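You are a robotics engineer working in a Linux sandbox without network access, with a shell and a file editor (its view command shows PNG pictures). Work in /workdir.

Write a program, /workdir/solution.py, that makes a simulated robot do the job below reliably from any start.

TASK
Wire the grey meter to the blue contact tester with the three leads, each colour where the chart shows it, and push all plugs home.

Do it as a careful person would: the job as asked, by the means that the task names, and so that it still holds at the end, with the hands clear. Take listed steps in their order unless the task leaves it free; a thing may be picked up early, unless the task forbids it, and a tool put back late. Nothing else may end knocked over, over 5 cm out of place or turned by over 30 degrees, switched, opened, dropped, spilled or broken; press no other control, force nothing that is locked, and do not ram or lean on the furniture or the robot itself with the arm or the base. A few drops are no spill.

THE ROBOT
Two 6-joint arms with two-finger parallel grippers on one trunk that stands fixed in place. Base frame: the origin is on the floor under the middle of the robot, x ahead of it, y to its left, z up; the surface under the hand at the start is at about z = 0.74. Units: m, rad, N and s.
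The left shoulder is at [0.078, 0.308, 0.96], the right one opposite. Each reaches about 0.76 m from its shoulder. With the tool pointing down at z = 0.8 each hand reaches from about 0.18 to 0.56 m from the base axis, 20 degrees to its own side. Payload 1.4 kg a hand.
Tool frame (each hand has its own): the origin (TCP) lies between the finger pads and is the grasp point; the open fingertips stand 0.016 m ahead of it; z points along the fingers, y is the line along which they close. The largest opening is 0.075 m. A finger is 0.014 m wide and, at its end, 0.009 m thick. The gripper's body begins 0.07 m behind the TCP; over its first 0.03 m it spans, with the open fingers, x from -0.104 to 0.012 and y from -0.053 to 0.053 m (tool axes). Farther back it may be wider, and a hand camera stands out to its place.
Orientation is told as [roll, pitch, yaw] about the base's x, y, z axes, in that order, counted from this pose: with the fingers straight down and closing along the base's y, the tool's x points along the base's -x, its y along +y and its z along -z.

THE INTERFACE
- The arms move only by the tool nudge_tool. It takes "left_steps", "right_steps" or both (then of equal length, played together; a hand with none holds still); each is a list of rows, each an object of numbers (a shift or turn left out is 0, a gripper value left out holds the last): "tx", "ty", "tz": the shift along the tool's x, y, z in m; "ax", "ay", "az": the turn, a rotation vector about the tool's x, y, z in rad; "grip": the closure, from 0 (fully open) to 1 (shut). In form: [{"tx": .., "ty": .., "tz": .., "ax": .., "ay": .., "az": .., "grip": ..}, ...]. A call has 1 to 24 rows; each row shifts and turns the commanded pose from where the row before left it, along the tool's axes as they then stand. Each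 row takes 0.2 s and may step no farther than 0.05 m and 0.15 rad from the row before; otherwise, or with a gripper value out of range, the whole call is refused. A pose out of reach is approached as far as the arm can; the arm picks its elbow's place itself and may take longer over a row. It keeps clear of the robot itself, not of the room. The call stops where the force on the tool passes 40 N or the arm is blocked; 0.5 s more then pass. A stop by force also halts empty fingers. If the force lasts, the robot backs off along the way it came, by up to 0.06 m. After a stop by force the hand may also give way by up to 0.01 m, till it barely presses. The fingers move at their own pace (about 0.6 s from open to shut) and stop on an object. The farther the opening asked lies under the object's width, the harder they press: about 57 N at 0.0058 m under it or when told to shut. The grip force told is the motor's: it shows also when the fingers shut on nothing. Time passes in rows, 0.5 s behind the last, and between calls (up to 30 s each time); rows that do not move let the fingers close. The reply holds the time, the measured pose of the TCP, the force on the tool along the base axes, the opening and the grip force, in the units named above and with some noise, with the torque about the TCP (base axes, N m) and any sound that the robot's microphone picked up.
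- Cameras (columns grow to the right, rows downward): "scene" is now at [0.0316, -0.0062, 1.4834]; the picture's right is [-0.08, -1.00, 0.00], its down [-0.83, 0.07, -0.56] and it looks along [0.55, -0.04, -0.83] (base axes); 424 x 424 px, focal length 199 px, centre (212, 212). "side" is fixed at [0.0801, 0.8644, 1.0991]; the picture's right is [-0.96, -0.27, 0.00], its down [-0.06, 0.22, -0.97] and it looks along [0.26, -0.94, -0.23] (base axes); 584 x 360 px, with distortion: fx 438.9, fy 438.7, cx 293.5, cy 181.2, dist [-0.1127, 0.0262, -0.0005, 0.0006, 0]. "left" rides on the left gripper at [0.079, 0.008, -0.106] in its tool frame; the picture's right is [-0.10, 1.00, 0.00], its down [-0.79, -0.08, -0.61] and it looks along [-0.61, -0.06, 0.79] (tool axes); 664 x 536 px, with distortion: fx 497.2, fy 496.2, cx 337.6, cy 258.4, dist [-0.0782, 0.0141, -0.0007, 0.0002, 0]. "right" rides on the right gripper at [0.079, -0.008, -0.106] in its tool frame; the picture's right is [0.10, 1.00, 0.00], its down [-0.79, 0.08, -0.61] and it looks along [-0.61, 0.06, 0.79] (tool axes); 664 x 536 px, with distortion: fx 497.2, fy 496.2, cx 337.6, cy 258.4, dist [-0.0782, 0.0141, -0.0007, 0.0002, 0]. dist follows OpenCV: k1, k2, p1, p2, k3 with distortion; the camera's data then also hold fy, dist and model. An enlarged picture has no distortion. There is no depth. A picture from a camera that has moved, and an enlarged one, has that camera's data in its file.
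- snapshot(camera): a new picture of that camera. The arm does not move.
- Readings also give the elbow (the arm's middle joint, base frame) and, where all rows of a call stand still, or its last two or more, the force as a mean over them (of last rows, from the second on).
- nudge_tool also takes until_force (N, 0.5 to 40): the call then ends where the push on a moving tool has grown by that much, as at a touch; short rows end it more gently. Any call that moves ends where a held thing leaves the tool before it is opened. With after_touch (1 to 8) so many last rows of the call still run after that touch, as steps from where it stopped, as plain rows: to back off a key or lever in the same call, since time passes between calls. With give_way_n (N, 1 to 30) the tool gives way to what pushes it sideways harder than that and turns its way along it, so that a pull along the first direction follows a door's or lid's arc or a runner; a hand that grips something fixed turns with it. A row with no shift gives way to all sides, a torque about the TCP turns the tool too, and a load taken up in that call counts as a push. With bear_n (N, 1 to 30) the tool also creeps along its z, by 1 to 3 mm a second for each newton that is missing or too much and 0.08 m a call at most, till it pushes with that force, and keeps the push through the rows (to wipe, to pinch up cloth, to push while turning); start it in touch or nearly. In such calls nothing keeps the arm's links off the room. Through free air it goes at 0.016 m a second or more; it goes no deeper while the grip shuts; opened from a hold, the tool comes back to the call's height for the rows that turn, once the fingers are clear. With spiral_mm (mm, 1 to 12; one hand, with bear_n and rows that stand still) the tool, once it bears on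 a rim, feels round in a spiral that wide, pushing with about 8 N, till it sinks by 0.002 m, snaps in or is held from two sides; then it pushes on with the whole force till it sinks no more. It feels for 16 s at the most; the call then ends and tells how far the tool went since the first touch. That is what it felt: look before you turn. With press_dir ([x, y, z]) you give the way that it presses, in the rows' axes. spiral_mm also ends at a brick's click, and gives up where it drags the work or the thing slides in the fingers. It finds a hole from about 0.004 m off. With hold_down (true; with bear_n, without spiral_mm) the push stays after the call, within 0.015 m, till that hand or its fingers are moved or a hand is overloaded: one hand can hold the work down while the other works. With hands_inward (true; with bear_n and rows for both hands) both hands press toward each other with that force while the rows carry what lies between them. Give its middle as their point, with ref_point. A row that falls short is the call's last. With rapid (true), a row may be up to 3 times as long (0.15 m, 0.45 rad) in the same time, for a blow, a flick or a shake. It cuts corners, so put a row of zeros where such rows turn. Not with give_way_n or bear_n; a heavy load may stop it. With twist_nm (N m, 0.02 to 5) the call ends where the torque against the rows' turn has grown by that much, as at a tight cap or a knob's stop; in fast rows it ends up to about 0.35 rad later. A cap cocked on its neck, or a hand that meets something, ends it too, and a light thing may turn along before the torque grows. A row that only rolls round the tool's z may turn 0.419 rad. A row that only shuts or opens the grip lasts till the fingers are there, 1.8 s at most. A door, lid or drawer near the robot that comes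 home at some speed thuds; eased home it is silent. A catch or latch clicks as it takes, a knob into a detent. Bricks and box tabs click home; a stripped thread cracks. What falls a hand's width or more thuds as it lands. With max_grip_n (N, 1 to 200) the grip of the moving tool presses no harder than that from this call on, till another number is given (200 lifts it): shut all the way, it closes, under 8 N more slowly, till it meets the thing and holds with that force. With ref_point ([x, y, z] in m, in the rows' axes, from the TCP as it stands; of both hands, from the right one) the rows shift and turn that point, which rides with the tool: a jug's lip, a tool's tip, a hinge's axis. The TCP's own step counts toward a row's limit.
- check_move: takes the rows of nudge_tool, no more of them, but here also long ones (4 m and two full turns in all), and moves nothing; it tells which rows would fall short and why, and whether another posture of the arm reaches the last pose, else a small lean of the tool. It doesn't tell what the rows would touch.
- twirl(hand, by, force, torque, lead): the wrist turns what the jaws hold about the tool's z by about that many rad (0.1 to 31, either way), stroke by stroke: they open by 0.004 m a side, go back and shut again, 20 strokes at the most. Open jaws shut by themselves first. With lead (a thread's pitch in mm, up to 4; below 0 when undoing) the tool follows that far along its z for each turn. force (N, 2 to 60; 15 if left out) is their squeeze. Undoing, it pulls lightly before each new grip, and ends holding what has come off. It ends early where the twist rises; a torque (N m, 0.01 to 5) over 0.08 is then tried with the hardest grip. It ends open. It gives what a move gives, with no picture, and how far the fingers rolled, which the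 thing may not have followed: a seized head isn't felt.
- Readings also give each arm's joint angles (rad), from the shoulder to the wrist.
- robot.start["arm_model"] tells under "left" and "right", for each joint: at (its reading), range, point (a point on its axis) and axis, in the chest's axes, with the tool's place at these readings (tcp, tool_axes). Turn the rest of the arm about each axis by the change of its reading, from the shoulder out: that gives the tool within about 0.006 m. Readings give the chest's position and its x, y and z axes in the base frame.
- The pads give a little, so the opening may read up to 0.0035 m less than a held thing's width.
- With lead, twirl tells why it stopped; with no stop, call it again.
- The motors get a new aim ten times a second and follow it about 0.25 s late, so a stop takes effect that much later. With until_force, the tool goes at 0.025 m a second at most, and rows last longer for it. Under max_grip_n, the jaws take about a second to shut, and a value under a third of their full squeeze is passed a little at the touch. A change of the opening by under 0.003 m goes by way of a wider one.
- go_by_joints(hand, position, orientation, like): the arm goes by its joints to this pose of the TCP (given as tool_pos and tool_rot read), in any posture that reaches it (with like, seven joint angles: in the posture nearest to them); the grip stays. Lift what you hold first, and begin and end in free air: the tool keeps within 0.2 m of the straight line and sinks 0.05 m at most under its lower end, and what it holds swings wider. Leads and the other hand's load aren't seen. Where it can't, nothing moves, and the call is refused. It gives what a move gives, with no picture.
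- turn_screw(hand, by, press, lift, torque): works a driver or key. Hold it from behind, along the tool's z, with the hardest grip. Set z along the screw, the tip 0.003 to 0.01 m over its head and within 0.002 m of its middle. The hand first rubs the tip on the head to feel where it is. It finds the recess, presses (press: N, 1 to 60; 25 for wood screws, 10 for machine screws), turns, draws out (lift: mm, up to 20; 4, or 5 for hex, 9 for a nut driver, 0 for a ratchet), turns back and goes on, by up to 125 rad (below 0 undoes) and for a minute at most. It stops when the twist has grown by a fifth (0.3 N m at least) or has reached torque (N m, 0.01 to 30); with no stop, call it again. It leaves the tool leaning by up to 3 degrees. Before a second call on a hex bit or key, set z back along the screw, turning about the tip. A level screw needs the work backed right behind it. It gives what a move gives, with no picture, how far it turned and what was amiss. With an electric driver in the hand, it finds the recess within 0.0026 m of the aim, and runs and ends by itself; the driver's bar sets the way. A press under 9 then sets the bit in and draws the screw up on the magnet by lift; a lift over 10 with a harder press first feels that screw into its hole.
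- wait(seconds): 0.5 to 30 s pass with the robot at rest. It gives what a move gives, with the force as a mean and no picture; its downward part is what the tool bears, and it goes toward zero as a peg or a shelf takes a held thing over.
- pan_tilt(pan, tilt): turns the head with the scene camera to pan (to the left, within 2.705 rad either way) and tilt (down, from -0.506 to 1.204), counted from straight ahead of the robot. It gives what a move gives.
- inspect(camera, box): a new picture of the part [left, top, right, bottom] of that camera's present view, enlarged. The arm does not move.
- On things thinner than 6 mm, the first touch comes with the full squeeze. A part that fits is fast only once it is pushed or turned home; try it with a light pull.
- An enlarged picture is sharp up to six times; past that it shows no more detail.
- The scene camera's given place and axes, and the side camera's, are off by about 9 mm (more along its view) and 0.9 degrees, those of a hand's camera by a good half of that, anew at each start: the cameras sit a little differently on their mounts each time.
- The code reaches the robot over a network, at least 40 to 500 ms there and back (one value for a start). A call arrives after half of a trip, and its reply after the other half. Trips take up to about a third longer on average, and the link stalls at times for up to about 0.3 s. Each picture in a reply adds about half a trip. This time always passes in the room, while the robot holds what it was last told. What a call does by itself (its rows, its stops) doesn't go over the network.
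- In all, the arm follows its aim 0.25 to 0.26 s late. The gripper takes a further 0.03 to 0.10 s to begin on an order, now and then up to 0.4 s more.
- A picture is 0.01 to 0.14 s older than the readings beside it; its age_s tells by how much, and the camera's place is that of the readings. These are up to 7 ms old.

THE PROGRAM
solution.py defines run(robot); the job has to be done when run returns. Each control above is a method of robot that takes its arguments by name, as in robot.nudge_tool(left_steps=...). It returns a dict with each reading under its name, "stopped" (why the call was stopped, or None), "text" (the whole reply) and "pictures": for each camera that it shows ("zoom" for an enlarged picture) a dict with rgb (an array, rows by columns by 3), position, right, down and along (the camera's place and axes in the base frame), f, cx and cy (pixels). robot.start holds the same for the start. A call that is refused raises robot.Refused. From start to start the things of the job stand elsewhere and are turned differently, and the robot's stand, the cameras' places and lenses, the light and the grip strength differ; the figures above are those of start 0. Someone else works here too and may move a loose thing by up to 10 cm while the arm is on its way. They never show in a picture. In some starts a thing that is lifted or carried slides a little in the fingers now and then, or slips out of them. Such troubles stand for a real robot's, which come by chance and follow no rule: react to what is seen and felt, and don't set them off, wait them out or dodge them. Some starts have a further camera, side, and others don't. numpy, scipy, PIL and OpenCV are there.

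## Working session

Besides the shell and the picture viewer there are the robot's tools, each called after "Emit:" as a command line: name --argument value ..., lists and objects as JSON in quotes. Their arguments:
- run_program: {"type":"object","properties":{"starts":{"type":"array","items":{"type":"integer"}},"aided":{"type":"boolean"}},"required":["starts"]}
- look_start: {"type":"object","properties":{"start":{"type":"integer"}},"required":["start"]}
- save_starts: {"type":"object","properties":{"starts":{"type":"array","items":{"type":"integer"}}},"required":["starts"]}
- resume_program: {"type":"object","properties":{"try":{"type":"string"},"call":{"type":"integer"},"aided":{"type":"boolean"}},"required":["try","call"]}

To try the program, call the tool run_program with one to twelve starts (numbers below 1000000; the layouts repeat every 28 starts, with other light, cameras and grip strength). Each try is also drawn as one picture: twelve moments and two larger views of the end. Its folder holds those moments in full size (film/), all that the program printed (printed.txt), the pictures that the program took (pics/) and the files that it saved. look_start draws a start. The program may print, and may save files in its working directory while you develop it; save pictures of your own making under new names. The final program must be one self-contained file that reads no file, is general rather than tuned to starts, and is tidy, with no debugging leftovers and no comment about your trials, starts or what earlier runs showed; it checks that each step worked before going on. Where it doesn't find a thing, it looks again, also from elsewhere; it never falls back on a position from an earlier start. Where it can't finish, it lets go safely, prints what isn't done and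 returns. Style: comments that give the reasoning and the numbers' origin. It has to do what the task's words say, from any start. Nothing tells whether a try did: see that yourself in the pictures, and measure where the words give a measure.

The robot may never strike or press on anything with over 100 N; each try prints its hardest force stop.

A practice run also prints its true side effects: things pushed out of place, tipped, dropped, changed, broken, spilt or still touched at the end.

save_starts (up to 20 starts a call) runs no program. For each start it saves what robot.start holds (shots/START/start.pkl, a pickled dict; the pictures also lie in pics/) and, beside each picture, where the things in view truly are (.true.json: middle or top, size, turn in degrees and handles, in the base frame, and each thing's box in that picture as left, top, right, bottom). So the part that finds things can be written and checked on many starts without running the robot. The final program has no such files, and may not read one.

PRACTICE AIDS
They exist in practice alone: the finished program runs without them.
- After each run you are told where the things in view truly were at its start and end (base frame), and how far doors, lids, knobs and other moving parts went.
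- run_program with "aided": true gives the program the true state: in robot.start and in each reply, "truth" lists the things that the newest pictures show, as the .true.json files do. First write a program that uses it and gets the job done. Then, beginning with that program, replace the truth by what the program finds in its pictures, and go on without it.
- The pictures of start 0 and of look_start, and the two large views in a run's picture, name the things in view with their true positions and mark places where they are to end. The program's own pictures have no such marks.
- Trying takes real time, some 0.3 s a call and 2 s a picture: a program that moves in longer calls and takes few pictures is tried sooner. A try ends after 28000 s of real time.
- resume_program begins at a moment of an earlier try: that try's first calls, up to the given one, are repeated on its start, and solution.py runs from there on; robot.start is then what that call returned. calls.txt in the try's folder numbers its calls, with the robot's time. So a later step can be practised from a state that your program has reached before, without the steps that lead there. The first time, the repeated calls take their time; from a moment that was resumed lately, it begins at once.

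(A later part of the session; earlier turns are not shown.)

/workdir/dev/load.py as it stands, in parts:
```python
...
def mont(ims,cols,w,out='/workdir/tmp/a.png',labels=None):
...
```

```bash
cd /workdir; ls; ls src dev runs; cat runs/007*/printed.txt; ls runs/007*/pics | head -50
```

```text
dev
pics
runs
shots
solution.py
src
start0
tmp
dev:
base.py
cam.py
e1.py
e2.py
e3.py
e4.py
kin.py
load.py
logger.py

runs:
003_start0
004_start0
005_start0
006_start0
007_start0

src:
10_geometry.py
20_view.py
30_boxes.py
40_plugs.py
50_arm.py
blue 36 45 stopped in row 15 (right hand): the force on the tool changed by as much as was asked; the commanded pose now lies on the row's line, as far along as the tool got [1.3 0.4 0.8] tcp in box (array([-18.2,   1.7,  38.5]), array([ 180. ,   34.5, -179.7])) (array([-18.4,  -0.2,  41.9]), array([-179.9,   34.8, -179.7]))
blue 36 30 stopped in row 13 (right hand): the force on the tool changed by as much as was asked; the commanded pose now lies on the row's line, as far along as the tool got [ 0.5 -0.1  2.5] tcp in box (array([-18. ,   2.2,  30.2]), array([179.9,  36.6, 179.7])) (array([-18. ,  -0.1,  33.7]), array([179.9,  36.9, 179.8]))
blue 36 10 stopped in row 11 (right hand): the force on the tool changed by as much as was asked; the commanded pose now lies on the row's line, as far along as the tool got [ 1.1  0.7 -0.3] tcp in box (array([-33.3,   1.7,   4.1]), array([-179.8,   35.6, -180. ])) (array([-33. ,   0.1,   7.8]), array([-179.9,   35.8, -179.9]))
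blue 36 -10 stopped in row 8 (right hand): the force on the tool changed by as much as was asked; the commanded pose now lies on the row's line, as far along as the tool got [1.7 0.2 0.1] tcp in box (array([-38.6,   1. , -14.6]), array([-179.8,   35.7,  180. ])) (array([-37.8,  -1. , -10.5]), array([-179.9,   35.8,  180. ]))
blue 46 10 stopped in row 10 (right hand): the force on the tool changed by as much as was asked; the commanded pose now lies on the row's line, as far along as the tool got [1.2 0.2 0.3] tcp in box (array([-30. ,   3.1,   6.6]), array([-179.6,   45.8, -179.9])) (array([-29.7,   1.2,  11.4]), array([ 180. ,   46. , -179.8]))
blue 46 -10 stopped in row 10 (right hand): the force on the tool changed by as much as was asked; the commanded pose now lies on the row's line, as far along as the tool got [ 0.1  1.4 -0.5] tcp in box (array([-31.2,   1.4, -17. ]), array([-179.4,   45.8,  179.9])) (array([-30.7,  -0.6, -12. ]), array([-179.8,   45.9,  180. ]))
blue 26 30 stopped in row 12 (right hand): the force on the tool changed by as much as was asked; the commanded pose now lies on the row's line, as far along as the tool got [0.8 0.6 2.6] tcp in box (array([-24.6,   1.3,  30.8]), array([179.7,  26. , 180. ])) (array([-24.8,  -1.1,  33.2]), array([179.9,  26.2, 179.9]))
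blue 26 10 stopped in row 9 (right hand): the force on the tool changed by as much as was asked; the commanded pose now lies on the row's line, as far along as the tool got [1.2 1.4 1.3] tcp in box (array([-34.7,   2.2,   5.7]), array([179.8,  26. , 180. ])) (array([-34.4,  -0. ,   8.5]), array([-180. ,   26.2,  179.9]))
grey 36 10 stopped in row 7 (right hand): the force on the tool changed by as much as was asked; the commanded pose now lies on the row's line, as far along as the tool got [ 2.1  0.2 -0.2] tcp in box (array([-40. , -60.4,   8. ]), array([179.8,  35.4, 179.6])) (array([-40.7, -59.7,  11.1]), array([ 179.9,   36. , -180. ]))
grey 46 10 stopped in row 10 (right hand): the force on the tool changed by as much as was asked; the commanded pose now lies on the row's line, as far along as the tool got [ 1.4  0.6 -1. ] tcp in box (array([-31.5, -58.7,   3.7]), array([-179.9,   45. ,  179.4])) (array([-31.8, -59.1,   7.7]), array([179.9,  45.7, 179.8]))
grey 30 10 stopped in row 7 (right hand): the force on the tool changed by as much as was asked; the commanded pose now lies on the row's line, as far along as the tool got [-0.1  0.6  1.3] tcp in box (array([-41.4, -59.4,  10.5]), array([179.3,  30. , 179.6])) (array([-41.8, -59.5,  12.7]), array([179.6,  30.5, 179.9]))
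000_left.json
000_left.png
000_right.json
000_right.png
000_scene.json
000_scene.png
000_side.json
000_side.png
001_scene.json
001_scene.png
004_zoom.json
004_zoom.png
008_right.json
008_right.png
013_right.json
013_right.png
018_right.json
018_right.png
019_zoom.json
019_zoom.png
023_right.json
023_right.png
028_right.json
028_right.png
033_right.json
033_right.png
038_right.json
038_right.png
043_right.json
043_right.png
047_zoom.json
047_zoom.png
050_right.json
050_right.png
051_zoom.json
051_zoom.png
056_right.json
056_right.png
061_right.json
061_right.png
```

```bash
cd /workdir; cat src/10_geometry.py src/20_view.py src/30_boxes.py
```

```text
import itertools

import cv2
import numpy as np
from scipy.ndimage import gaussian_filter1d, map_coordinates
from scipy.optimize import least_squares
from scipy.spatial.transform import Rotation

MM = 0.001
DEG = np.pi / 180
UP = np.array([0.0, 0.0, 1.0])
TABLE = 0.74                          # height of the work surface, from the robot's description

# The boxes' make, measured in pictures. A box's frame lies in the middle of its row of sockets:
# x into the box, y to the left, z up.
SOCKET_Y = np.array([67.5, 22.5, -22.5, -67.5]) * MM      # left to right, as on the chart
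SOCKET_Z = TABLE + 45 * MM
RING = 8.6 * MM                       # radius of the dark disc round each hole
BOX_HALF_WIDTH, BOX_DEPTH = 100 * MM, 130 * MM
BOX_TOP = {"meter": 72 * MM, "tester": 35 * MM}           # above the sockets

# The plugs' make. A plug's frame lies on its axis at the front of its body, x along the pin.
FLAT = 6.7 * MM                       # half the width of the eight-sided body
BODY, BEVEL, TAIL, PIN = 29 * MM, 1.9 * MM, 10.1 * MM, 14.2 * MM
BEVEL_FLAT, TAIL_RADII, CABLE = 5.55 * MM, (4.35 * MM, 2.95 * MM), 2.1 * MM


# ---------------------------------------------------------------- poses (4 x 4 matrices)

def turn(vector):
    return cv2.Rodrigues(np.asarray(vector, float))[0]


def turn_of(matrix):
    return Rotation.from_matrix(matrix).as_rotvec()


def pose(rotation=np.eye(3), place=(0, 0, 0)):
    result = np.eye(4)
    result[:3, :3], result[:3, 3] = rotation, place
    return result


def shift(x=0.0, y=0.0, z=0.0):
    return pose(place=(x, y, z))


def twist(six):
    """The pose of a rotation vector followed by a shift."""
    return pose(turn(six[:3]), six[3:6])


def inverse(frame):
    return pose(frame[:3, :3].T, -frame[:3, :3].T @ frame[:3, 3])


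def apply(frame, points):
    return np.asarray(points, float) @ frame[:3, :3].T + frame[:3, 3]


def level(place, heading):
    return pose(turn(UP * heading), place)


def heading_of(frame):
    return np.arctan2(frame[1, 0], frame[0, 0])


def distance(a, b):
    return np.linalg.norm(a[:3, 3] - b[:3, 3])


def unit(vectors):
    return vectors / (np.linalg.norm(vectors, axis=-1, keepdims=True) + 1e-12)


def leaning(lean):
    """The tool's axes with the fingers pointing down and, by lean, toward +x."""
    return turn([0, -lean, 0]) @ np.diag([-1.0, 1.0, -1.0])


# ---------------------------------------------------------------- pictures

class View:
    """A picture with its lens and the best known pose of its camera."""

    def __init__(self, picture, frame=None):
        self.rgb = picture["rgb"].astype(np.float32)
        self.size = np.array(self.rgb.shape[1::-1])
        self.focal = np.array([picture["f"], picture.get("fy", picture["f"])])
        self.centre = np.array([picture["cx"], picture["cy"]]) - 0.5      # pixel middles are whole
        self.dist = np.array(picture.get("dist", np.zeros(5)), float)
        axes = np.array([picture["right"], picture["down"], picture["along"]]).T
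        told = pose(Rotation.from_matrix(axes).as_matrix(), picture["position"])
        self.frame = told if frame is None else frame

    def pixels(self, points):
        local = apply(inverse(self.frame), points)
        depth = np.maximum(local[..., 2], 1e-3)
        x, y = local[..., 0] / depth, local[..., 1] / depth
        k1, k2, p1, p2, _ = self.dist
        r2 = np.minimum(x * x + y * y, 2.0)       # the lens model does not hold far outside
        radial = 1 + k1 * r2 + k2 * r2 * r2
        bent = np.stack([x * radial + 2 * p1 * x * y + p2 * (r2 + 2 * x * x),
                         y * radial + 2 * p2 * x * y + p1 * (r2 + 2 * y * y)], -1)
        return bent * self.focal + self.centre

    def rays(self, pixels):
        """Directions through the pixels, scaled to a depth of 1."""
        flat = (np.asarray(pixels, float) - self.centre) / self.focal
        flat = cv2.undistortPoints(flat.reshape(-1, 1, 2), np.eye(3), self.dist).reshape(flat.shape)
        return np.concatenate([flat, np.ones_like(flat[..., :1])], -1) @ self.frame[:3, :3].T

    def on_plane(self, pixels, point, normal):
        rays, eye = self.rays(pixels), self.frame[:3, 3]
        return eye + rays * ((point - eye) @ normal / (rays @ normal))[..., None]

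    def inside(self, pixels, border=0):
        return np.all((pixels >= border) & (pixels <= self.size - 1 - border), -1)

    def flatten(self, points, image=None):
        """The picture resampled on a grid of points, and which of these it shows."""
        pixels = self.pixels(points).astype(np.float32)
        flat = cv2.remap(self.rgb if image is None else image, pixels[..., 0], pixels[..., 1],
                         cv2.INTER_LINEAR, borderMode=cv2.BORDER_REPLICATE)
        return flat, self.inside(pixels)

    def box_round(self, points):
        """The box [left, top, right, bottom] to enlarge so that it shows these points."""
        pixels = self.pixels(points).reshape(-1, 2)
        share = np.clip((np.ptp(pixels, axis=0) / self.size).max(), 1 / 6, 1)     # sharp up to 6x
        span = self.size * share
        corner = np.clip((pixels.min(0) + pixels.max(0) - span) / 2, 0, self.size - span)
        return [int(round(value)) for value in (*corner, *(corner + span))]


def sample(image, pixels):
    where = [pixels[..., 1], pixels[..., 0]]
    if image.ndim == 2:
        return map_coordinates(image, where, order=1, mode="nearest")
    return np.stack([sample(image[..., i], pixels) for i in range(image.shape[2])], -1)


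def grid(frame, axis_a, values_a, axis_b, values_b):
    """Points of a plane of the frame: rows run along axis_a, columns along axis_b."""
    local = np.zeros((len(values_a), len(values_b), 3))
    local[..., axis_a], local[..., axis_b] = np.meshgrid(values_a, values_b, indexing="ij")
    return apply(frame, local)


def mean_under(image, mask):
    return cv2.filter2D(image, -1, (mask / mask.sum()).astype(np.float32),
                        borderType=cv2.BORDER_REPLICATE)


def peaks(score, least, spacing, most):
    """(row, column, value) of the highest points of a score picture, best first."""
    score, found = score.astype(np.float32), []
    while len(found) < most and score.max() > least:
        row, column = np.unravel_index(score.argmax(), score.shape)
        found.append((row, column, float(score[row, column])))
        cv2.circle(score, (int(column), int(row)), int(spacing), float(least) - 1, -1)
    return found


def summit(profiles):
    """Where each profile (last axis) is highest, to a fraction of a step, and how high."""
    top = np.clip(profiles.argmax(-1), 1, profiles.shape[-1] - 2)[..., None]
    a, b, c = (np.take_along_axis(profiles, top + i, -1)[..., 0] for i in (-1, 0, 1))
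    return top[..., 0] + np.clip(0.5 * (a - c) / np.minimum(a - 2 * b + c, -1e-9), -1, 1), b


def colour_match(rgb, neutral, colour):
    """0 to 1: how much each pixel has a lead's colour. Ratios to a neutral surface in the same
    picture take out light and colour cast. The ramps lie between the leads' own values (log ratios
    of 1.1 and more) and those of shadows, brass and the robot's dark grey."""
    red, green, blue = np.moveaxis(np.log((rgb + 8) / (neutral + 8)), -1, 0)
    value, low, high = {"red": (red - np.maximum(green, blue), 0.25, 0.65),
                        "yellow": (np.minimum(red, green) - blue, 0.35, 0.85),
                        "black": (-np.maximum(np.maximum(red, green), blue), 0.45, 0.95)}[colour]
    return np.clip((value - low) / (high - low), 0, 1).astype(np.float32)


# ---------------------------------------------------------------- seeing the boxes

def socket_rows(view, middle, reach):
    """(score, frame) of every row of four dark discs at the sockets' height, best first."""
    span = np.arange(-reach, reach, MM)
    points = grid(shift(middle[0], middle[1], SOCKET_Z), 0, span, 1, span)
    flat, shown = view.flatten(points)
    light = np.log(flat.max(2) + 10)
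    # On this level plane an upright disc is drawn out along the line of sight by 1 / slope.
    sight = np.r_[middle[:2], SOCKET_Z] - view.frame[:3, 3]
    slope, along = -sight[2] / np.linalg.norm(sight[:2]), unit(sight[:2])
    x, y = np.mgrid[-30:31, -30:31]
    a, b = (x * along[0] + y * along[1]) * slope, y * along[0] - x * along[1]
    radius, sector = np.hypot(a, b), np.floor(np.arctan2(a, b) / (np.pi / 3)) % 6
    # A disc (8.6 mm) is darker than the face in every direction, which a letter or a lead is not.
    around = np.min([mean_under(light, (radius > 10.5) & (radius < 13) & (sector == i))
                     for i in range(6)], axis=0)
    within = np.max([mean_under(light, (radius > 3) & (radius < 7) & (sector // 2 == i))
                     for i in range(3)], axis=0)
    found = peaks((around - within) * shown, 0.2, 15, 40)
    spots = np.array([points[row, column] for row, column, _ in found]).reshape(-1, 3)
    rows = []
    for i, j in itertools.combinations(range(len(spots)), 2):
        # The pitch is 45 mm; a hand camera that is not yet levelled misjudges it by up to a fifth.
        if 108 * MM < np.linalg.norm(spots[i] - spots[j]) < 165 * MM:
            gaps = np.linalg.norm(np.linspace(spots[i], spots[j], 4)[:, None] - spots, axis=2)
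            if gaps.min(1).max() < 4 * MM:
                four = gaps.argmin(1)
                centre, inward = spots[four].mean(0), unit(np.cross(spots[i] - spots[j], UP))
                if inward @ (centre - view.frame[:3, 3]) < 0:
                    inward, four = -inward, four[::-1]
                frame = level(centre, np.arctan2(inward[1], inward[0]))
                rows.append((min(found[k][2] for k in four), frame, view.pixels(spots[four])))
    return sorted(rows, key=lambda row: -row[0])


def face_name(view, frame):
    """Which box a face belongs to, by the colour between its sockets."""
    between = apply(frame, [[0, y, z] for y in (-45 * MM, 0, 45 * MM) for z in (-8 * MM, 0)])
    red, _, blue = np.median(sample(view.rgb, view.pixels(between)), axis=0)
    return "tester" if blue > 1.8 * red else "meter"      # about 3 for the blue, 1.1 for the grey


def fit_frame(view, frame, model, pixels, scale, slack):
    """The frame that puts the model's points on these pixels. Points off by much more than scale
    count little; slack (rad, m) is how far the given frame is trusted."""
    def misses(six):
        off = (view.pixels(apply(frame @ twist(six), model)) - pixels) / scale
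        soft = off / (1 + (off ** 2).sum(1, keepdims=True)) ** 0.4
        return np.r_[soft.ravel(), six / np.repeat(slack, 3)]
    return frame @ twist(least_squares(misses, np.zeros(6), x_scale=np.repeat(slack, 3)).x)


def fit_rings(view, frame, pixels):
    """A face's full pose from the outlines of its four discs, or None if they do not fit."""
    centres = np.c_[np.zeros(4), SOCKET_Y, np.zeros(4)]
    frame = fit_frame(view, frame, centres, pixels, 3.0, (0.1, 0.05))
    angles = np.linspace(0, 2 * np.pi, 48, endpoint=False)
    spokes = np.c_[0 * angles, np.cos(angles), np.sin(angles)]
    for reach in (2.5 * MM, 1.5 * MM, 1.2 * MM):
        radii = RING + np.linspace(-reach, reach, 41)
        lines = centres[:, None, None] + spokes[None, :, None] * radii[None, None, :, None]
        # Blue is the channel in which both faces are lighter than the discs.
        profiles = sample(view.rgb[..., 2], view.pixels(apply(frame, lines)))
        edge, _ = summit(gaussian_filter1d(profiles, 3, order=1))
        rim = centres[:, None] + spokes * np.interp(edge, np.arange(41), radii)[..., None]
        seen = view.pixels(apply(frame, rim))

        def misses(x):                # blur moves the outline alike all round: x[6] takes that up
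            face = frame @ twist(x)
            local = apply(inverse(face), view.on_plane(seen, face[:3, 3], face[:3, 0]))
            return (np.linalg.norm(local - centres[:, None], axis=2) - RING - x[6]).ravel() / (0.1 * MM)
        fit = least_squares(misses, np.zeros(7), loss="cauchy", x_scale=[0.01] * 3 + [MM] * 4)
        frame = frame @ twist(fit.x)
    return frame if np.abs(fit.fun).reshape(4, -1).mean(1).max() < 2.5 else None


class Face:
    """A box's front as first seen, cut into patches. Once plugs and fingers hide the discs, the
    lettering still tells where the face is."""

    STEP = MM / 3
    HALF = 18                         # a patch is 12 mm wide: about one letter

    def __init__(self, view, frame):
        self.heights = np.arange(32 * MM, -42 * MM, -self.STEP)
        self.widths = np.arange(95 * MM, -95 * MM, -self.STEP)
        flat, shown = view.flatten(grid(frame, 2, self.heights, 1, self.widths))
        self.image = cv2.GaussianBlur(flat.mean(2), (0, 0), 1.0)
        size = 2 * self.HALF + 1
        whole = cv2.erode(shown.astype(np.uint8), np.ones((size, size)), borderValue=0)
        detail = cv2.cornerMinEigenVal(self.image, size - 10) * whole
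        self.spots = [spot[:2] for spot in peaks(detail, 0.12 * detail.max(), 16, 90)]

    def matches(self, view, frame, reach):
        """The patches that show again within reach of where the frame puts them."""
        pad, half = int(reach / self.STEP), self.HALF
        heights = self.heights[0] - self.STEP * np.arange(-pad, len(self.heights) + pad)
        widths = self.widths[0] - self.STEP * np.arange(-pad, len(self.widths) + pad)
        flat, shown = view.flatten(grid(frame, 2, heights, 1, widths))
        image = cv2.GaussianBlur(flat.mean(2), (0, 0), 1.0)
        model, seen = [], []
        for row, column in self.spots:
            patch = self.image[row - half:row + half + 1, column - half:column + half + 1]
            window = image[row - half:row + half + 2 * pad + 1, column - half:column + half + 2 * pad + 1]
            score = cv2.matchTemplate(window, patch, cv2.TM_CCOEFF_NORMED)
            i, j = np.unravel_index(score.argmax(), score.shape)
            whole = shown[row + i - half:row + i + half + 1, column + j - half:column + j + half + 1].all()
            if score[i, j] > 0.8 and whole and 0 < min(i, j) and max(i, j) < 2 * pad:
                model.append([0, self.widths[column], self.heights[row]])
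                seen.append([0, self.widths[column] - self.STEP * (summit(score[i])[0] - pad),
                             self.heights[row] - self.STEP * (summit(score[:, j])[0] - pad)])
        return np.reshape(model, (-1, 3)), np.reshape(seen, (-1, 3))

    def track(self, view, frame, reach):
        """The face's pose, if it lies within reach of this frame; else None."""
        pixel = np.linalg.norm(frame[:3, 3] - view.frame[:3, 3]) / view.focal[0]
        for reach, scale in ((reach, 1.5 * MM), (3 * MM, 0.4 * MM), (1.5 * MM, 0.15 * MM)):
            model, seen = self.matches(view, frame, reach)
            if len(model) < 8:
                return None
            pixels = view.pixels(apply(frame, seen))
            # Discs and letters repeat, so start from the shift that most patches agree on.
            moves = seen - model
            agree = np.linalg.norm(moves[:, None] - moves, axis=2) < 4 * MM
            frame = frame @ shift(*np.median(moves[agree[agree.sum(1).argmax()]], axis=0))
            frame = fit_frame(view, frame, model, pixels, scale / pixel, (3 * DEG, 20 * MM))
        good = np.linalg.norm(view.pixels(apply(frame, model)) - pixels, axis=1) * pixel < 0.35 * MM
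        # A pose needs points that are spread both ways over the face.
        if good.sum() < 8 or np.any(np.ptp(model[good, 1:], axis=0) < (40 * MM, 15 * MM)):
            return None
        return frame
```

```bash
cd /workdir; cat src/40_plugs.py src/50_arm.py
```

```text
# ---------------------------------------------------------------- seeing the plugs

def solid(rings, sides):
    """Corners and edges of a convex prism with these (x, half width) rings. Each edge comes with the
    outward normals of its two faces."""
    angles = (np.arange(sides) + 0.5) * 2 * np.pi / sides
    circle = np.c_[0 * angles, np.cos(angles), np.sin(angles)] / np.cos(np.pi / sides)
    corners = np.array([circle * half + [x, 0, 0] for x, half in rings])
    after = np.roll(corners, -1, axis=1)
    normals = unit(np.cross(corners[1:] - corners[:-1], after[:-1] - corners[:-1]))
    ends = np.tile([[[1.0, 0, 0]]], (1, sides, 1))
    faces = np.concatenate([ends, normals, -ends])
    round_edges = np.stack([corners, after, faces[:-1], faces[1:]], 2)
    long_edges = np.stack([corners[:-1], corners[1:], normals, np.roll(normals, 1, axis=1)], 2)
    return corners.reshape(-1, 3), np.concatenate([round_edges, long_edges]).reshape(-1, 4, 3)


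REAR = -BODY - BEVEL
BODY_CORNERS, BODY_EDGES = solid([(0, FLAT), (-BODY, FLAT), (REAR, BEVEL_FLAT)], 8)
TAIL_CORNERS, TAIL_EDGES = solid([(REAR, TAIL_RADII[0]), (REAR - TAIL, TAIL_RADII[1])], 16)
LEAD_CORNERS, _ = solid([(REAR - TAIL, CABLE), (REAR - TAIL - 10 * MM, CABLE)], 8)


def hull_mask(shape, *point_sets):
    mask = np.zeros(shape, np.uint8)
    for points in point_sets:
        cv2.fillConvexPoly(mask, cv2.convexHull(np.round(points * 8).astype(np.int32)), 1, shift=3)
    return mask


def plug_candidates(match, sight, headings, most):
    """(score, row, column, heading) of plugs in a colour match on a level grid of 1 mm whose rows run
    along x. A plug is coloured over its body and tail and not beside or ahead of them, which tells
    it from a lead or a patch of that colour, and tells its front from its rear."""
    scores = []
    for heading in headings:
        def drawn(*solids):           # as the camera throws them on the plane of their axis
            turned = [apply(level([0, 0, 0], heading) @ shift(BODY / 2), part) for part in solids]
            flat = [part[:, :2] - part[:, 2:] * sight[:2] / sight[2] for part in turned]
            return hull_mask((121, 121), *[part[:, ::-1] / MM + 60 for part in flat])
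        body, whole = drawn(BODY_CORNERS), drawn(BODY_CORNERS, TAIL_CORNERS, LEAD_CORNERS)
        away = cv2.distanceTransform(1 - whole, cv2.DIST_L2, 3)
        near_body = cv2.distanceTransform(1 - body, cv2.DIST_L2, 3) < 8
        core = cv2.erode(body, np.ones((3, 3)))
        tail = drawn(TAIL_CORNERS) & (1 - cv2.dilate(body, np.ones((3, 3))))
        score = mean_under(match, core) - mean_under(match, (away > 1.5) & (away < 5.5) & near_body)
        if tail.any():
            score = 0.75 * score + 0.25 * np.minimum(score + 0.2, mean_under(match, tail))
        scores.append(score)
    scores = np.array(scores)
    return [(value, row, column, headings[scores[:, row, column].argmax()])
            for row, column, value in peaks(scores.max(0), 0.45, 14, most)]


def plug_marks(view, frame):
    """Short pieces of the edges that the camera sees of a plug at this pose: their ends in the
    plug's frame, their normals in the picture, and which of them lie on its outline."""
    eye = apply(inverse(frame), view.frame[:3, 3])
    pieces, outline = [], []
    for edges, inner in ((BODY_EDGES, True), (TAIL_EDGES, False)):
        facing = np.einsum("eij,ej->ei", edges[:, 2:], eye - edges[:, 0]) > 0
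        for (a, b, _, _), count in zip(edges, facing.sum(1)):
            if count == 1 or (count == 2 and inner):
                cuts = np.linspace(a, b, int(np.linalg.norm(a - b) / (3.5 * MM)) + 2)
                pieces += zip(cuts[:-1], cuts[1:])
                outline += [(count == 1, inner)] * (len(cuts) - 1)
    pieces, (outline, of_body) = np.array(pieces), np.array(outline).T
    ends = view.pixels(apply(frame, pieces))
    middles, normals = ends.mean(1), unit(ends[:, 1] - ends[:, 0]) @ [[0, 1], [-1, 0]]
    body, tail, lead = (view.pixels(apply(frame, part))
                        for part in (BODY_CORNERS, TAIL_CORNERS, LEAD_CORNERS))
    centres = np.where(of_body[:, None], body.mean(0), tail.mean(0))
    normals *= np.sign(((middles - centres) * normals).sum(1, keepdims=True))

    def covered(part):
        hull = cv2.convexHull(part.astype(np.float32))
        return np.array([cv2.pointPolygonTest(hull, tuple(map(float, m)), True) > -2 for m in middles])
    hidden = covered(lead) | np.where(of_body, covered(tail), covered(body))
    keep = ~hidden & view.inside(middles, 6) & (np.linalg.norm(ends[:, 1] - ends[:, 0], axis=1) > 2)
    return pieces[keep], normals[keep], outline[keep]


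def fit_plug(view, match, frame, slack, reaches, blocked=None):
    """Draw a plug's pose onto the edges in the picture: first its outline onto the colour's border,
    then all edges onto the steepest change nearby. slack (3 rad, 3 m, in the plug's axes) is how far
    the given pose is trusted. Returns the pose and the share of the outline that was found."""
    first, slack, six = frame, np.asarray(slack), np.zeros(6)
    pixel = distance(frame, view.frame) / view.focal[0]
    for reach in reaches:
        pieces, normals, outline = plug_marks(view, frame)
        spots = apply(frame, pieces[:, :1] + np.linspace(0.15, 0.85, 6)[:, None] * np.diff(pieces, axis=1))
        offsets = np.arange(-1.0, 1.01, 0.05) * max(reach / pixel, 2.0)
        lines = view.pixels(spots)[:, :, None] + normals[:, None, None] * offsets[:, None]
        blur = max(0.8 / (offsets[1] - offsets[0]), 1.0)
        drop = -gaussian_filter1d(sample(match, lines).mean(1), 2 * blur, order=1) * 5 * blur
        change = np.linalg.norm(gaussian_filter1d(sample(view.rgb, lines).mean(1), blur, axis=1, order=1),
                                axis=2) * 2.5 * blur
        near = np.exp(-0.5 * (offsets / offsets[-1]) ** 2)
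        if reach > 0.9 * MM:
            where, height = summit(drop * near)
            weight = np.clip(height / 0.5, 0, 1) * outline
        else:
            where, height = summit(change * near)
            weight = np.clip((height - 2) / 12, 0, 1) * np.where(outline, 1, 0.6)
        weight *= (where > 1) & (where < len(offsets) - 2)
        if blocked is not None:
            weight *= sample(blocked, lines[:, :, len(offsets) // 2]).max(1) < 0.5
        model = pieces.mean(1)
        target = view.pixels(apply(frame, model)) + normals * np.interp(where, np.arange(41), offsets)[:, None]
        scale = max(reach / 5 / pixel, 0.4)

        def gaps(six):
            return ((view.pixels(apply(first @ twist(six), model)) - target) * normals).sum(1)

        def misses(six):
            off = gaps(six) / scale
            return np.r_[weight * off / (1 + off ** 2) ** 0.4, six / slack]
        six = least_squares(misses, six, x_scale=[0.01] * 3 + [MM] * 3, xtol=1e-4, ftol=1e-4).x
        frame = first @ twist(six)
    found = weight * np.exp(-0.5 * (gaps(six) / max(0.15 * MM / pixel, 0.6)) ** 2)
    return frame, found[outline].mean(), found.mean()


# ---------------------------------------------------------------- the arms

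WIDEST = 75 * MM
# The corner of a fingertip on the camera's side, in the tool frame, and how far its highest point in
# a picture lies outside the pad. With a leaning tool this corner is the hand's lowest point.
TIP, TIP_OUTSIDE = np.array([6.5, 0, 14.5]) * MM, 1.8 * MM


class Chain:
    """An arm's joints, from robot.start["arm_model"], to tell which poses it can take."""

    JOINTS = [0, 1, 3, 4, 5, 6]       # the third of the seven readings belongs to no joint

    def __init__(self, start, side):
        model = start["arm_model"][side]
        chest = pose(np.array(start["chest axes"]).T, start["chest position"])
        self.at, self.limits, points, axes = (np.array(model[key])[self.JOINTS]
                                              for key in ("at", "range", "point", "axis"))
        self.points, self.axes = apply(chest, points), unit(axes @ chest[:3, :3].T)
        self.tool = chest @ pose(Rotation.from_matrix(np.array(model["tool_axes"]).T).as_matrix(),
                                 model["tcp"])

    def forward(self, angles):
        frame, points, axes = np.eye(4), [], []
        for point, axis, angle in zip(self.points, self.axes, angles - self.at):
            points.append(apply(frame, point))
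            axes.append(frame[:3, :3] @ axis)
            rotation = turn(axis * angle)
            frame = frame @ pose(rotation, point - rotation @ point)
        return frame @ self.tool, np.array(points), np.array(axes)

    def solve(self, target):
        """Joint angles for a pose and the least room (rad) to a joint's end; below 0 if out of reach."""
        angles = self.at.copy()
        for _ in range(30):
            tool, points, axes = self.forward(angles)
            miss = np.r_[target[:3, 3] - tool[:3, 3], 0.3 * turn_of(target[:3, :3] @ tool[:3, :3].T)]
            if np.linalg.norm(miss) < 0.3 * MM:
                return angles, np.min(np.abs(self.limits - angles[:, None]))
            slopes = np.r_[np.cross(axes, tool[:3, 3] - points).T, 0.3 * axes.T]
            step = slopes.T @ np.linalg.solve(slopes @ slopes.T + 1e-4 * np.eye(6), miss)
            angles = np.clip(angles + step * min(1, 0.5 / np.abs(step).max()), *self.limits.T)
        return angles, -1.0


class Hand:
    """One arm. Poses that go in and out are true ones, as far as pictures have corrected the motors'
    readings (tilt, sag) and the camera's place on the gripper (mount)."""

    def __init__(self, robot, side):
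        self.robot, self.side = robot, side
        self.chain = Chain(robot.start, side)
        self.tilt, self.sag = np.eye(3), 0.0
        self.note(robot.start)
        self.aim = self.read
        self.mount = inverse(self.read) @ View(robot.start["pictures"][side]).frame

    def note(self, reply):
        self.reply = reply
        rotation = Rotation.from_euler("xyz", reply[self.side + "_tool_rot"]).as_matrix()
        self.read = pose(rotation @ leaning(0), reply[self.side + "_tool_pos"])
        self.opening = reply[self.side + "_opening"]
        self.force = np.array(reply.get(self.side + "_mean force", reply[self.side + "_ft_force"]))

    @property
    def pose(self):
        return pose(self.tilt @ self.read[:3, :3], self.read[:3, 3] - UP * self.sag)

    def as_read(self, true):
        return pose(self.tilt.T @ true[:3, :3], true[:3, 3] + UP * self.sag)

    def rows(self, aims, step):
        """Rows that lead from the present aim through these aims, in straight legs."""
        rows, start = [], self.aim
        for aim in aims:
            swing, way = turn_of(start[:3, :3].T @ aim[:3, :3]), aim[:3, 3] - start[:3, 3]
            count = int(max(np.linalg.norm(way) / step, np.linalg.norm(swing) / min(5 * step, 0.14))) + 1
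            for i in range(count):
                along = (start[:3, :3] @ turn(swing * i / count)).T @ way
                rows.append(dict(zip(("tx", "ty", "tz", "ax", "ay", "az"),
                                     map(float, np.r_[along, swing] / count))))
            start = aim
        return rows

    def send(self, rows, **options):
        """Play rows. False if the robot cut them short; its aim is then where the tool stands."""
        for first in range(0, len(rows), 24):
            self.note(self.robot.nudge_tool(**{self.side + "_steps": rows[first:first + 24]}, **options))
            if self.reply["stopped"] or "short" in self.reply["text"]:
                self.aim = self.read
                return False
        return True

    def move(self, *poses, step=30 * MM, **options):
        aims = [self.as_read(true) for true in poses]
        done = self.send(self.rows(aims, step), **options)
        if done:
            self.aim = aims[-1]
        return done

    def nudge(self, way, step=5 * MM, **options):
        """Shift the aim along the base axes, keeping whatever lead it has on the tool."""
        aim = shift(*way) @ self.aim
        done = self.send(self.rows([aim], step), **options)
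        if done:
            self.aim = aim
        return done

    def settle(self, target, within):
        """Joint friction leaves the tool about a millimetre off its aim: work that off."""
        self.move(target, step=10 * MM)
        for _ in range(6):
            miss = target[:3, 3] - self.pose[:3, 3]
            if np.linalg.norm(miss) < within:
                break
            self.nudge(0.7 * miss)

    def grip(self, opening):
        self.send([{"grip": float(1 - opening / WIDEST)}])

    def look(self, at=None):
        """A picture of the hand's camera; enlarged to the points at, if these are given."""
        frame = self.pose @ self.mount
        if at is None:
            return View(self.robot.snapshot(camera=self.side)["pictures"][self.side], frame)
        box = View(self.robot.start["pictures"][self.side], frame).box_round(at)
        return View(self.robot.inspect(camera=self.side, box=box)["pictures"]["zoom"], frame)

    def tips_seen(self, view):
        """Where the picture puts the middle between the fingertips, in the tool frame; None if they do
        not stand out. The fingers are dark wedges that point to the top of the picture."""
        light = view.rgb.max(2)
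        y, x = np.mgrid[-14:15, -14:15]
        wedge, clear = (y > 2) & (np.abs(x) < 2 + y / 6), (np.hypot(x, y) > 5) & (y < np.abs(x) - 9)
        score = np.log(cv2.erode(cv2.blur(light, (3, 3)), clear.astype(np.uint8)) + 5) \
            - np.log(cv2.dilate(cv2.blur(light, (3, 3)), wedge.astype(np.uint8)) + 5)
        half, tips = self.opening / 2 + TIP_OUTSIDE, []
        for u, v in view.pixels(apply(self.pose, TIP + [[0, -half, 0], [0, half, 0]])).astype(int):
            found = peaks(score[v - 55:v + 56, u - 55:u + 56], 0.25, 1, 1)     # 55 px are 15 mm
            if not found:
                return None
            u, v = u + found[0][1] - 55, v + found[0][0] - 55
            fine = cv2.resize(light[v - 10:v + 11, u - 8:u + 9], None, fx=4, fy=4,
                              interpolation=cv2.INTER_CUBIC)
            rows, columns = np.nonzero(fine < (np.median(fine[:16]) + np.percentile(fine, 5)) / 2)
            if len(rows) == 0:
                return None
            top = [columns[rows < rows.min() + 5].mean() + 0.5, rows.min()]
            tips.append(np.array(top) / 4 - 0.5 + [u - 8, v - 10])
        rays = view.rays(tips) @ self.pose[:3, :3]
        rays /= np.linalg.norm(rays[:, [0, 2]], axis=1, keepdims=True)
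        left, right = self.mount[:3, 3] + rays * 2 * half / (rays[1, 1] - rays[0, 1])
        return (left + right) / 2 if np.abs(right - left)[[0, 2]].max() < 1.5 * MM else None
```

```bash
cd /workdir; cat dev/logger.py dev/load.py dev/e3.py dev/e4.py
```

```text
class Logged:
    """development only: keeps every reply"""
    def __init__(s,robot):
        s._r=robot; s.start=robot.start; s.Refused=robot.Refused; s.log=[]; s.tag=''; s._keep('start',{},robot.start)
    def _keep(s,name,kw,r):
        import cv2
        q={k:v for k,v in r.items() if k!='pictures'}
        q['pictures']={c:{**p,'rgb':cv2.imencode('.png',p['rgb'])[1]} for c,p in r.get('pictures',{}).items()}
        s.log.append((name,kw,q,s.tag))
    def __getattr__(s,name):
        def f(**kw):
            r=getattr(s._r,name)(**kw); s._keep(name,kw,r); return r
        return f
    def dump(s):
        import pickle
        pickle.dump(s.log,open('log.pkl','wb'))
import pickle,cv2,glob,numpy as np
np.set_printoptions(suppress=True,linewidth=200,precision=4)
def load(run):
    f=glob.glob(f'/workdir/runs/{run}*/**/log.pkl',recursive=True)[0]
    log=pickle.load(open(f,'rb'))
    for n,kw,r,tag in log:
        for p in r['pictures'].values(): p['rgb']=cv2.imdecode(p['rgb'],1)
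    return log
def mont(ims,cols,w,out='/workdir/tmp/a.png',labels=None):
    o=[]
    for k,i in enumerate(ims):
        if i.ndim==2: i=np.dstack([i]*3)
        i=np.clip(i,0,255).astype(np.uint8); s=w/i.shape[1]
        i=cv2.resize(i,(w,int(round(i.shape[0]*s))),interpolation=cv2.INTER_AREA if s<1 else cv2.INTER_CUBIC)
        cv2.putText(i,str(labels[k] if labels else k),(3,14),0,0.5,(255,0,255),1); o.append(i)
    h=max(i.shape[0] for i in o)
    o=[np.pad(i,((0,h-i.shape[0]),(0,0),(0,0))) for i in o]
    while len(o)%cols: o.append(np.zeros_like(o[0]))
    cv2.imwrite(out,np.vstack([np.hstack(o[i:i+cols]) for i in range(0,len(o),cols)])[:,:,::-1])
def run(robot):
    np.set_printoptions(suppress=True,linewidth=200,precision=1)
    robot=Logged(robot)
    try: main(robot)
    finally: robot.dump()
def eul(T): return (T[:3,3]*1000).round(1),Rotation.from_matrix(T[:3,:3]).as_euler('xyz',degrees=True).round(1)
def main(robot):
    L=Hand(robot,'left'); H=Hand(robot,'right')
    def show(tag):
        t=[x for x in H.reply['truth'] if x['name']=='red plug' and x['centre'][1]<0]+[x for x in H.reply['truth'] if 'blue' in x['name']]
        extra=[l for l in H.reply['text'].split('\n') if not l.startswith(('left','right_tool','right_ft','right_wr','right_op','right_j','right_e','right j','chest','head','t:','right_gr','right_mean'))]
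        print(tag,H.pose[:3,3]*1000,'aim',(H.aim-H.read)[:3,3]*1000,'F',H.force,'w %.1f'%(H.opening*1000),[(x['centre'],x['yaw'],x['tilt']) for x in t],extra)
    T=robot.snapshot(camera='scene')['truth']
    b=[t for t in T if 'blue' in t['name']][0]; box=level(b['centre'],(b['yaw']+90)*DEG)@shift(-.065); box[2,3]=SOCKET_Z
    H.move(box@pose(leaning(0),[-.15,0,.1]))
    est=[]
    for w in(75,55,35):
        H.grip(w*MM); e=H.tips_seen(H.look()); print('tips',None if e is None else e*1000)
        if e is not None: est.append(e)
    H.mount=shift(*(TIP-np.median(est,0)))@H.mount
    H.grip(28*MM)
    H.move(box@pose(leaning(35*DEG),[-.11,0,.11]))
    v=H.look(apply(box,[[0,y,z] for y in(-.125,.125) for z in(-.06,.05)]))
    rows=socket_rows(v,box[:3,3],.15); print([(r[0],eul(r[1]),face_name(v,r[1])) for r in rows])
    fr=fit_rings(v,rows[0][1],rows[0][2]); print('face',eul(fr)); face=Face(v,fr); print(len(face.spots))
    fix=box@inverse(fr); true=fix@H.pose; H.sag+=H.pose[2,3]-true[2,3]; box[:2,3]+=(H.pose-true)[:2,3]; H.tilt=fix[:3,:3]@H.tilt
    print('tilt',turn_of(H.tilt)/DEG,H.sag*1000,eul(box))
    p=[t for t in T if t['name']=='red plug' and t['centre'][1]<0][0]; plug=level(p['centre'],(p['yaw']+90)*DEG)@shift(.0135)
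    G=pose(leaning(36*DEG)); G[:3,3]=np.array([-.026,0,-FLAT+.5*MM])-G[:3,:3]@TIP
    print('G',eul(G))
    H.move(shift(z=.1)@plug@G,shift(z=.035)@plug@G)
    def around(fr,m=.02): return apply(fr,[[x,y,z] for x in(-.04-m,m) for y in(-.007-m,.007+m) for z in(-.007,.007)])
    def see(fr):
        v=H.look(around(fr)); span=np.arange(-50,50)*MM; pts=grid(shift(*fr[:2,3],TABLE+FLAT),0,span,1,span); flat,shown=v.flatten(pts)
        m=colour_match(v.rgb,np.median(flat[shown],0),'red'); fm=v.flatten(pts,m)[0]*shown
        a,r,cc,h=plug_candidates(fm,fr[:3,3]-v.frame[:3,3],heading_of(fr)+np.arange(-30,31,10)*DEG,1)[0]
        f2,q,q2=fit_plug(v,m,level(pts[r,cc],h)@shift(BODY/2),[.3,.05,.3,.03,.03,.012],np.array([4,2.5,1.2,.7,.5,.4])*MM)
        print('plug',a,eul(f2),q,q2); return level(f2[:3,3],heading_of(f2))
    robot.tag='pick'
    plug=see(plug)
    H.settle(shift(z=.004)@plug@G,.7*MM); show('low')
    plug=see(plug)
    H.settle(plug@G,.7*MM); show('down')
    for i in range(4):
        H.nudge([0,0,-.001]); H.send([{},{},{}]); show('press')
    H.nudge([0,0,.003]); show('up')
    plug=see(plug); held=inverse(H.pose)@plug; print('held',eul(inverse(held)))
    H.grip(0); show('grip'); robot.tag='held'
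    H.look(around(H.pose@held,.01))
    H.move(shift(z=.06)@H.pose,step=.01); show('lift'); H.look(around(H.pose@held,.01))
    sock=shift(y=SOCKET_Y[3]); held=inverse(G)
    H.move(box@sock@shift(-.07,0,.02)@G,box@sock@shift(-.03)@G,step=.015); show('front'); robot.tag='front'
    L.move(box@sock@shift(-.02,.14,.05)@level([0,0,0],-80*DEG)@pose(leaning(30*DEG)))
    L.look(apply(box@sock,[[-.09,0,-.03],[.02,0,.03]]))
    for back in(.03,.02,.017):
        H.settle(box@sock@shift(-back)@G,.6*MM)
        v=H.look(); f2=face.track(v,box,12*MM); print('track',eul(inverse(box)@f2)); box=f2
        print('plug in socket frame',eul(inverse(box@sock)@H.pose@held))
    H.settle(box@sock@shift(-.017)@G,.6*MM); H.look(around(H.pose@held,.02)); L.look(apply(box@sock,[[-.09,0,-.03],[.02,0,.03]]))
    robot.tag='push'
    for i in range(22):
        H.nudge(box[:3,0]*.0015); H.send([{},{},{}]); show('in %d'%i)
        if abs(H.force[0])>22: break
    H.look(around(H.pose@held,.02)); L.look(apply(box@sock,[[-.09,0,-.03],[.02,0,.03]]))
    H.grip(22*MM); show('open'); H.move(shift(-.02,0,.05)@H.pose); show('away')
    H.look(); L.look(apply(box@sock,[[-.09,0,-.03],[.02,0,.03]]))
def run(robot):
    np.set_printoptions(suppress=True,linewidth=200,precision=1)
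    robot=Logged(robot)
    try: main(robot)
    finally: robot.dump()
def eul(T): return (T[:3,3]*1000).round(1),Rotation.from_matrix(T[:3,:3]).as_euler('xyz',degrees=True).round(1)
def main(robot):
    H=Hand(robot,'right')
    T=robot.snapshot(camera='scene')['truth']
    H.mount=shift(*(TIP-np.array([7.6,-1.8,5.3])*MM))@H.mount
    H.grip(14*MM)
    for name,y in(('blue',0.0),('grey',-.06)):
        b=[t for t in T if name in t['name']][0]; box=level(b['centre'],(b['yaw']+90)*DEG)@shift(-.065); box[2,3]=SOCKET_Z
        H.move(box@pose(leaning(35*DEG),[-.11,0,.11]))
        v=H.look(apply(box,[[0,y,z] for y in(-.125,.125) for z in(-.06,.05)]))
        rows=socket_rows(v,box[:3,3],.15)
        fr=fit_rings(v,rows[0][1],rows[0][2]); face=Face(v,fr)
        fix=box@inverse(fr); true=fix@H.pose; H.sag+=H.pose[2,3]-true[2,3]; box[:2,3]+=(H.pose-true)[:2,3]; H.tilt=fix[:3,:3]@H.tilt
        for lean,z in([(36,45),(36,30),(36,10),(36,-10),(46,10),(46,-10),(26,30),(26,10)] if name=='blue' else [(36,10),(46,10),(30,10)]):
            H.move(box@pose(leaning(lean*DEG),[-.06,y,z*MM]))
            r=H.nudge(box[:3,0]*.06,step=.004,until_force=4)
            txt=H.reply['stopped']
            H.aim=H.read
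            v=H.look(); f2=face.track(v,box,12*MM)
            print(name,lean,z,txt,H.force,'tcp in box',None if f2 is None else eul(inverse(f2)@H.pose),eul(inverse(box)@H.pose))
            if (lean,z)==(36,10): robot.inspect(camera='side',box=[160,130,300,270])
            H.move(box@pose(leaning(lean*DEG),[-.06,y,z*MM]))
    H.move(shift(z=.1)@H.pose)
```

```bash
cd /workdir; python3 -c "
import sys; sys.path.insert(0,'dev')
from load import *
import cv2
ims=[cv2.imread(f'runs/007_start0/pics/{n}.png')[:,:,::-1] for n in ('019_zoom','051_zoom','018_right','050_right')]
mont(ims,2,700)
"
```

```text
(no output)
```

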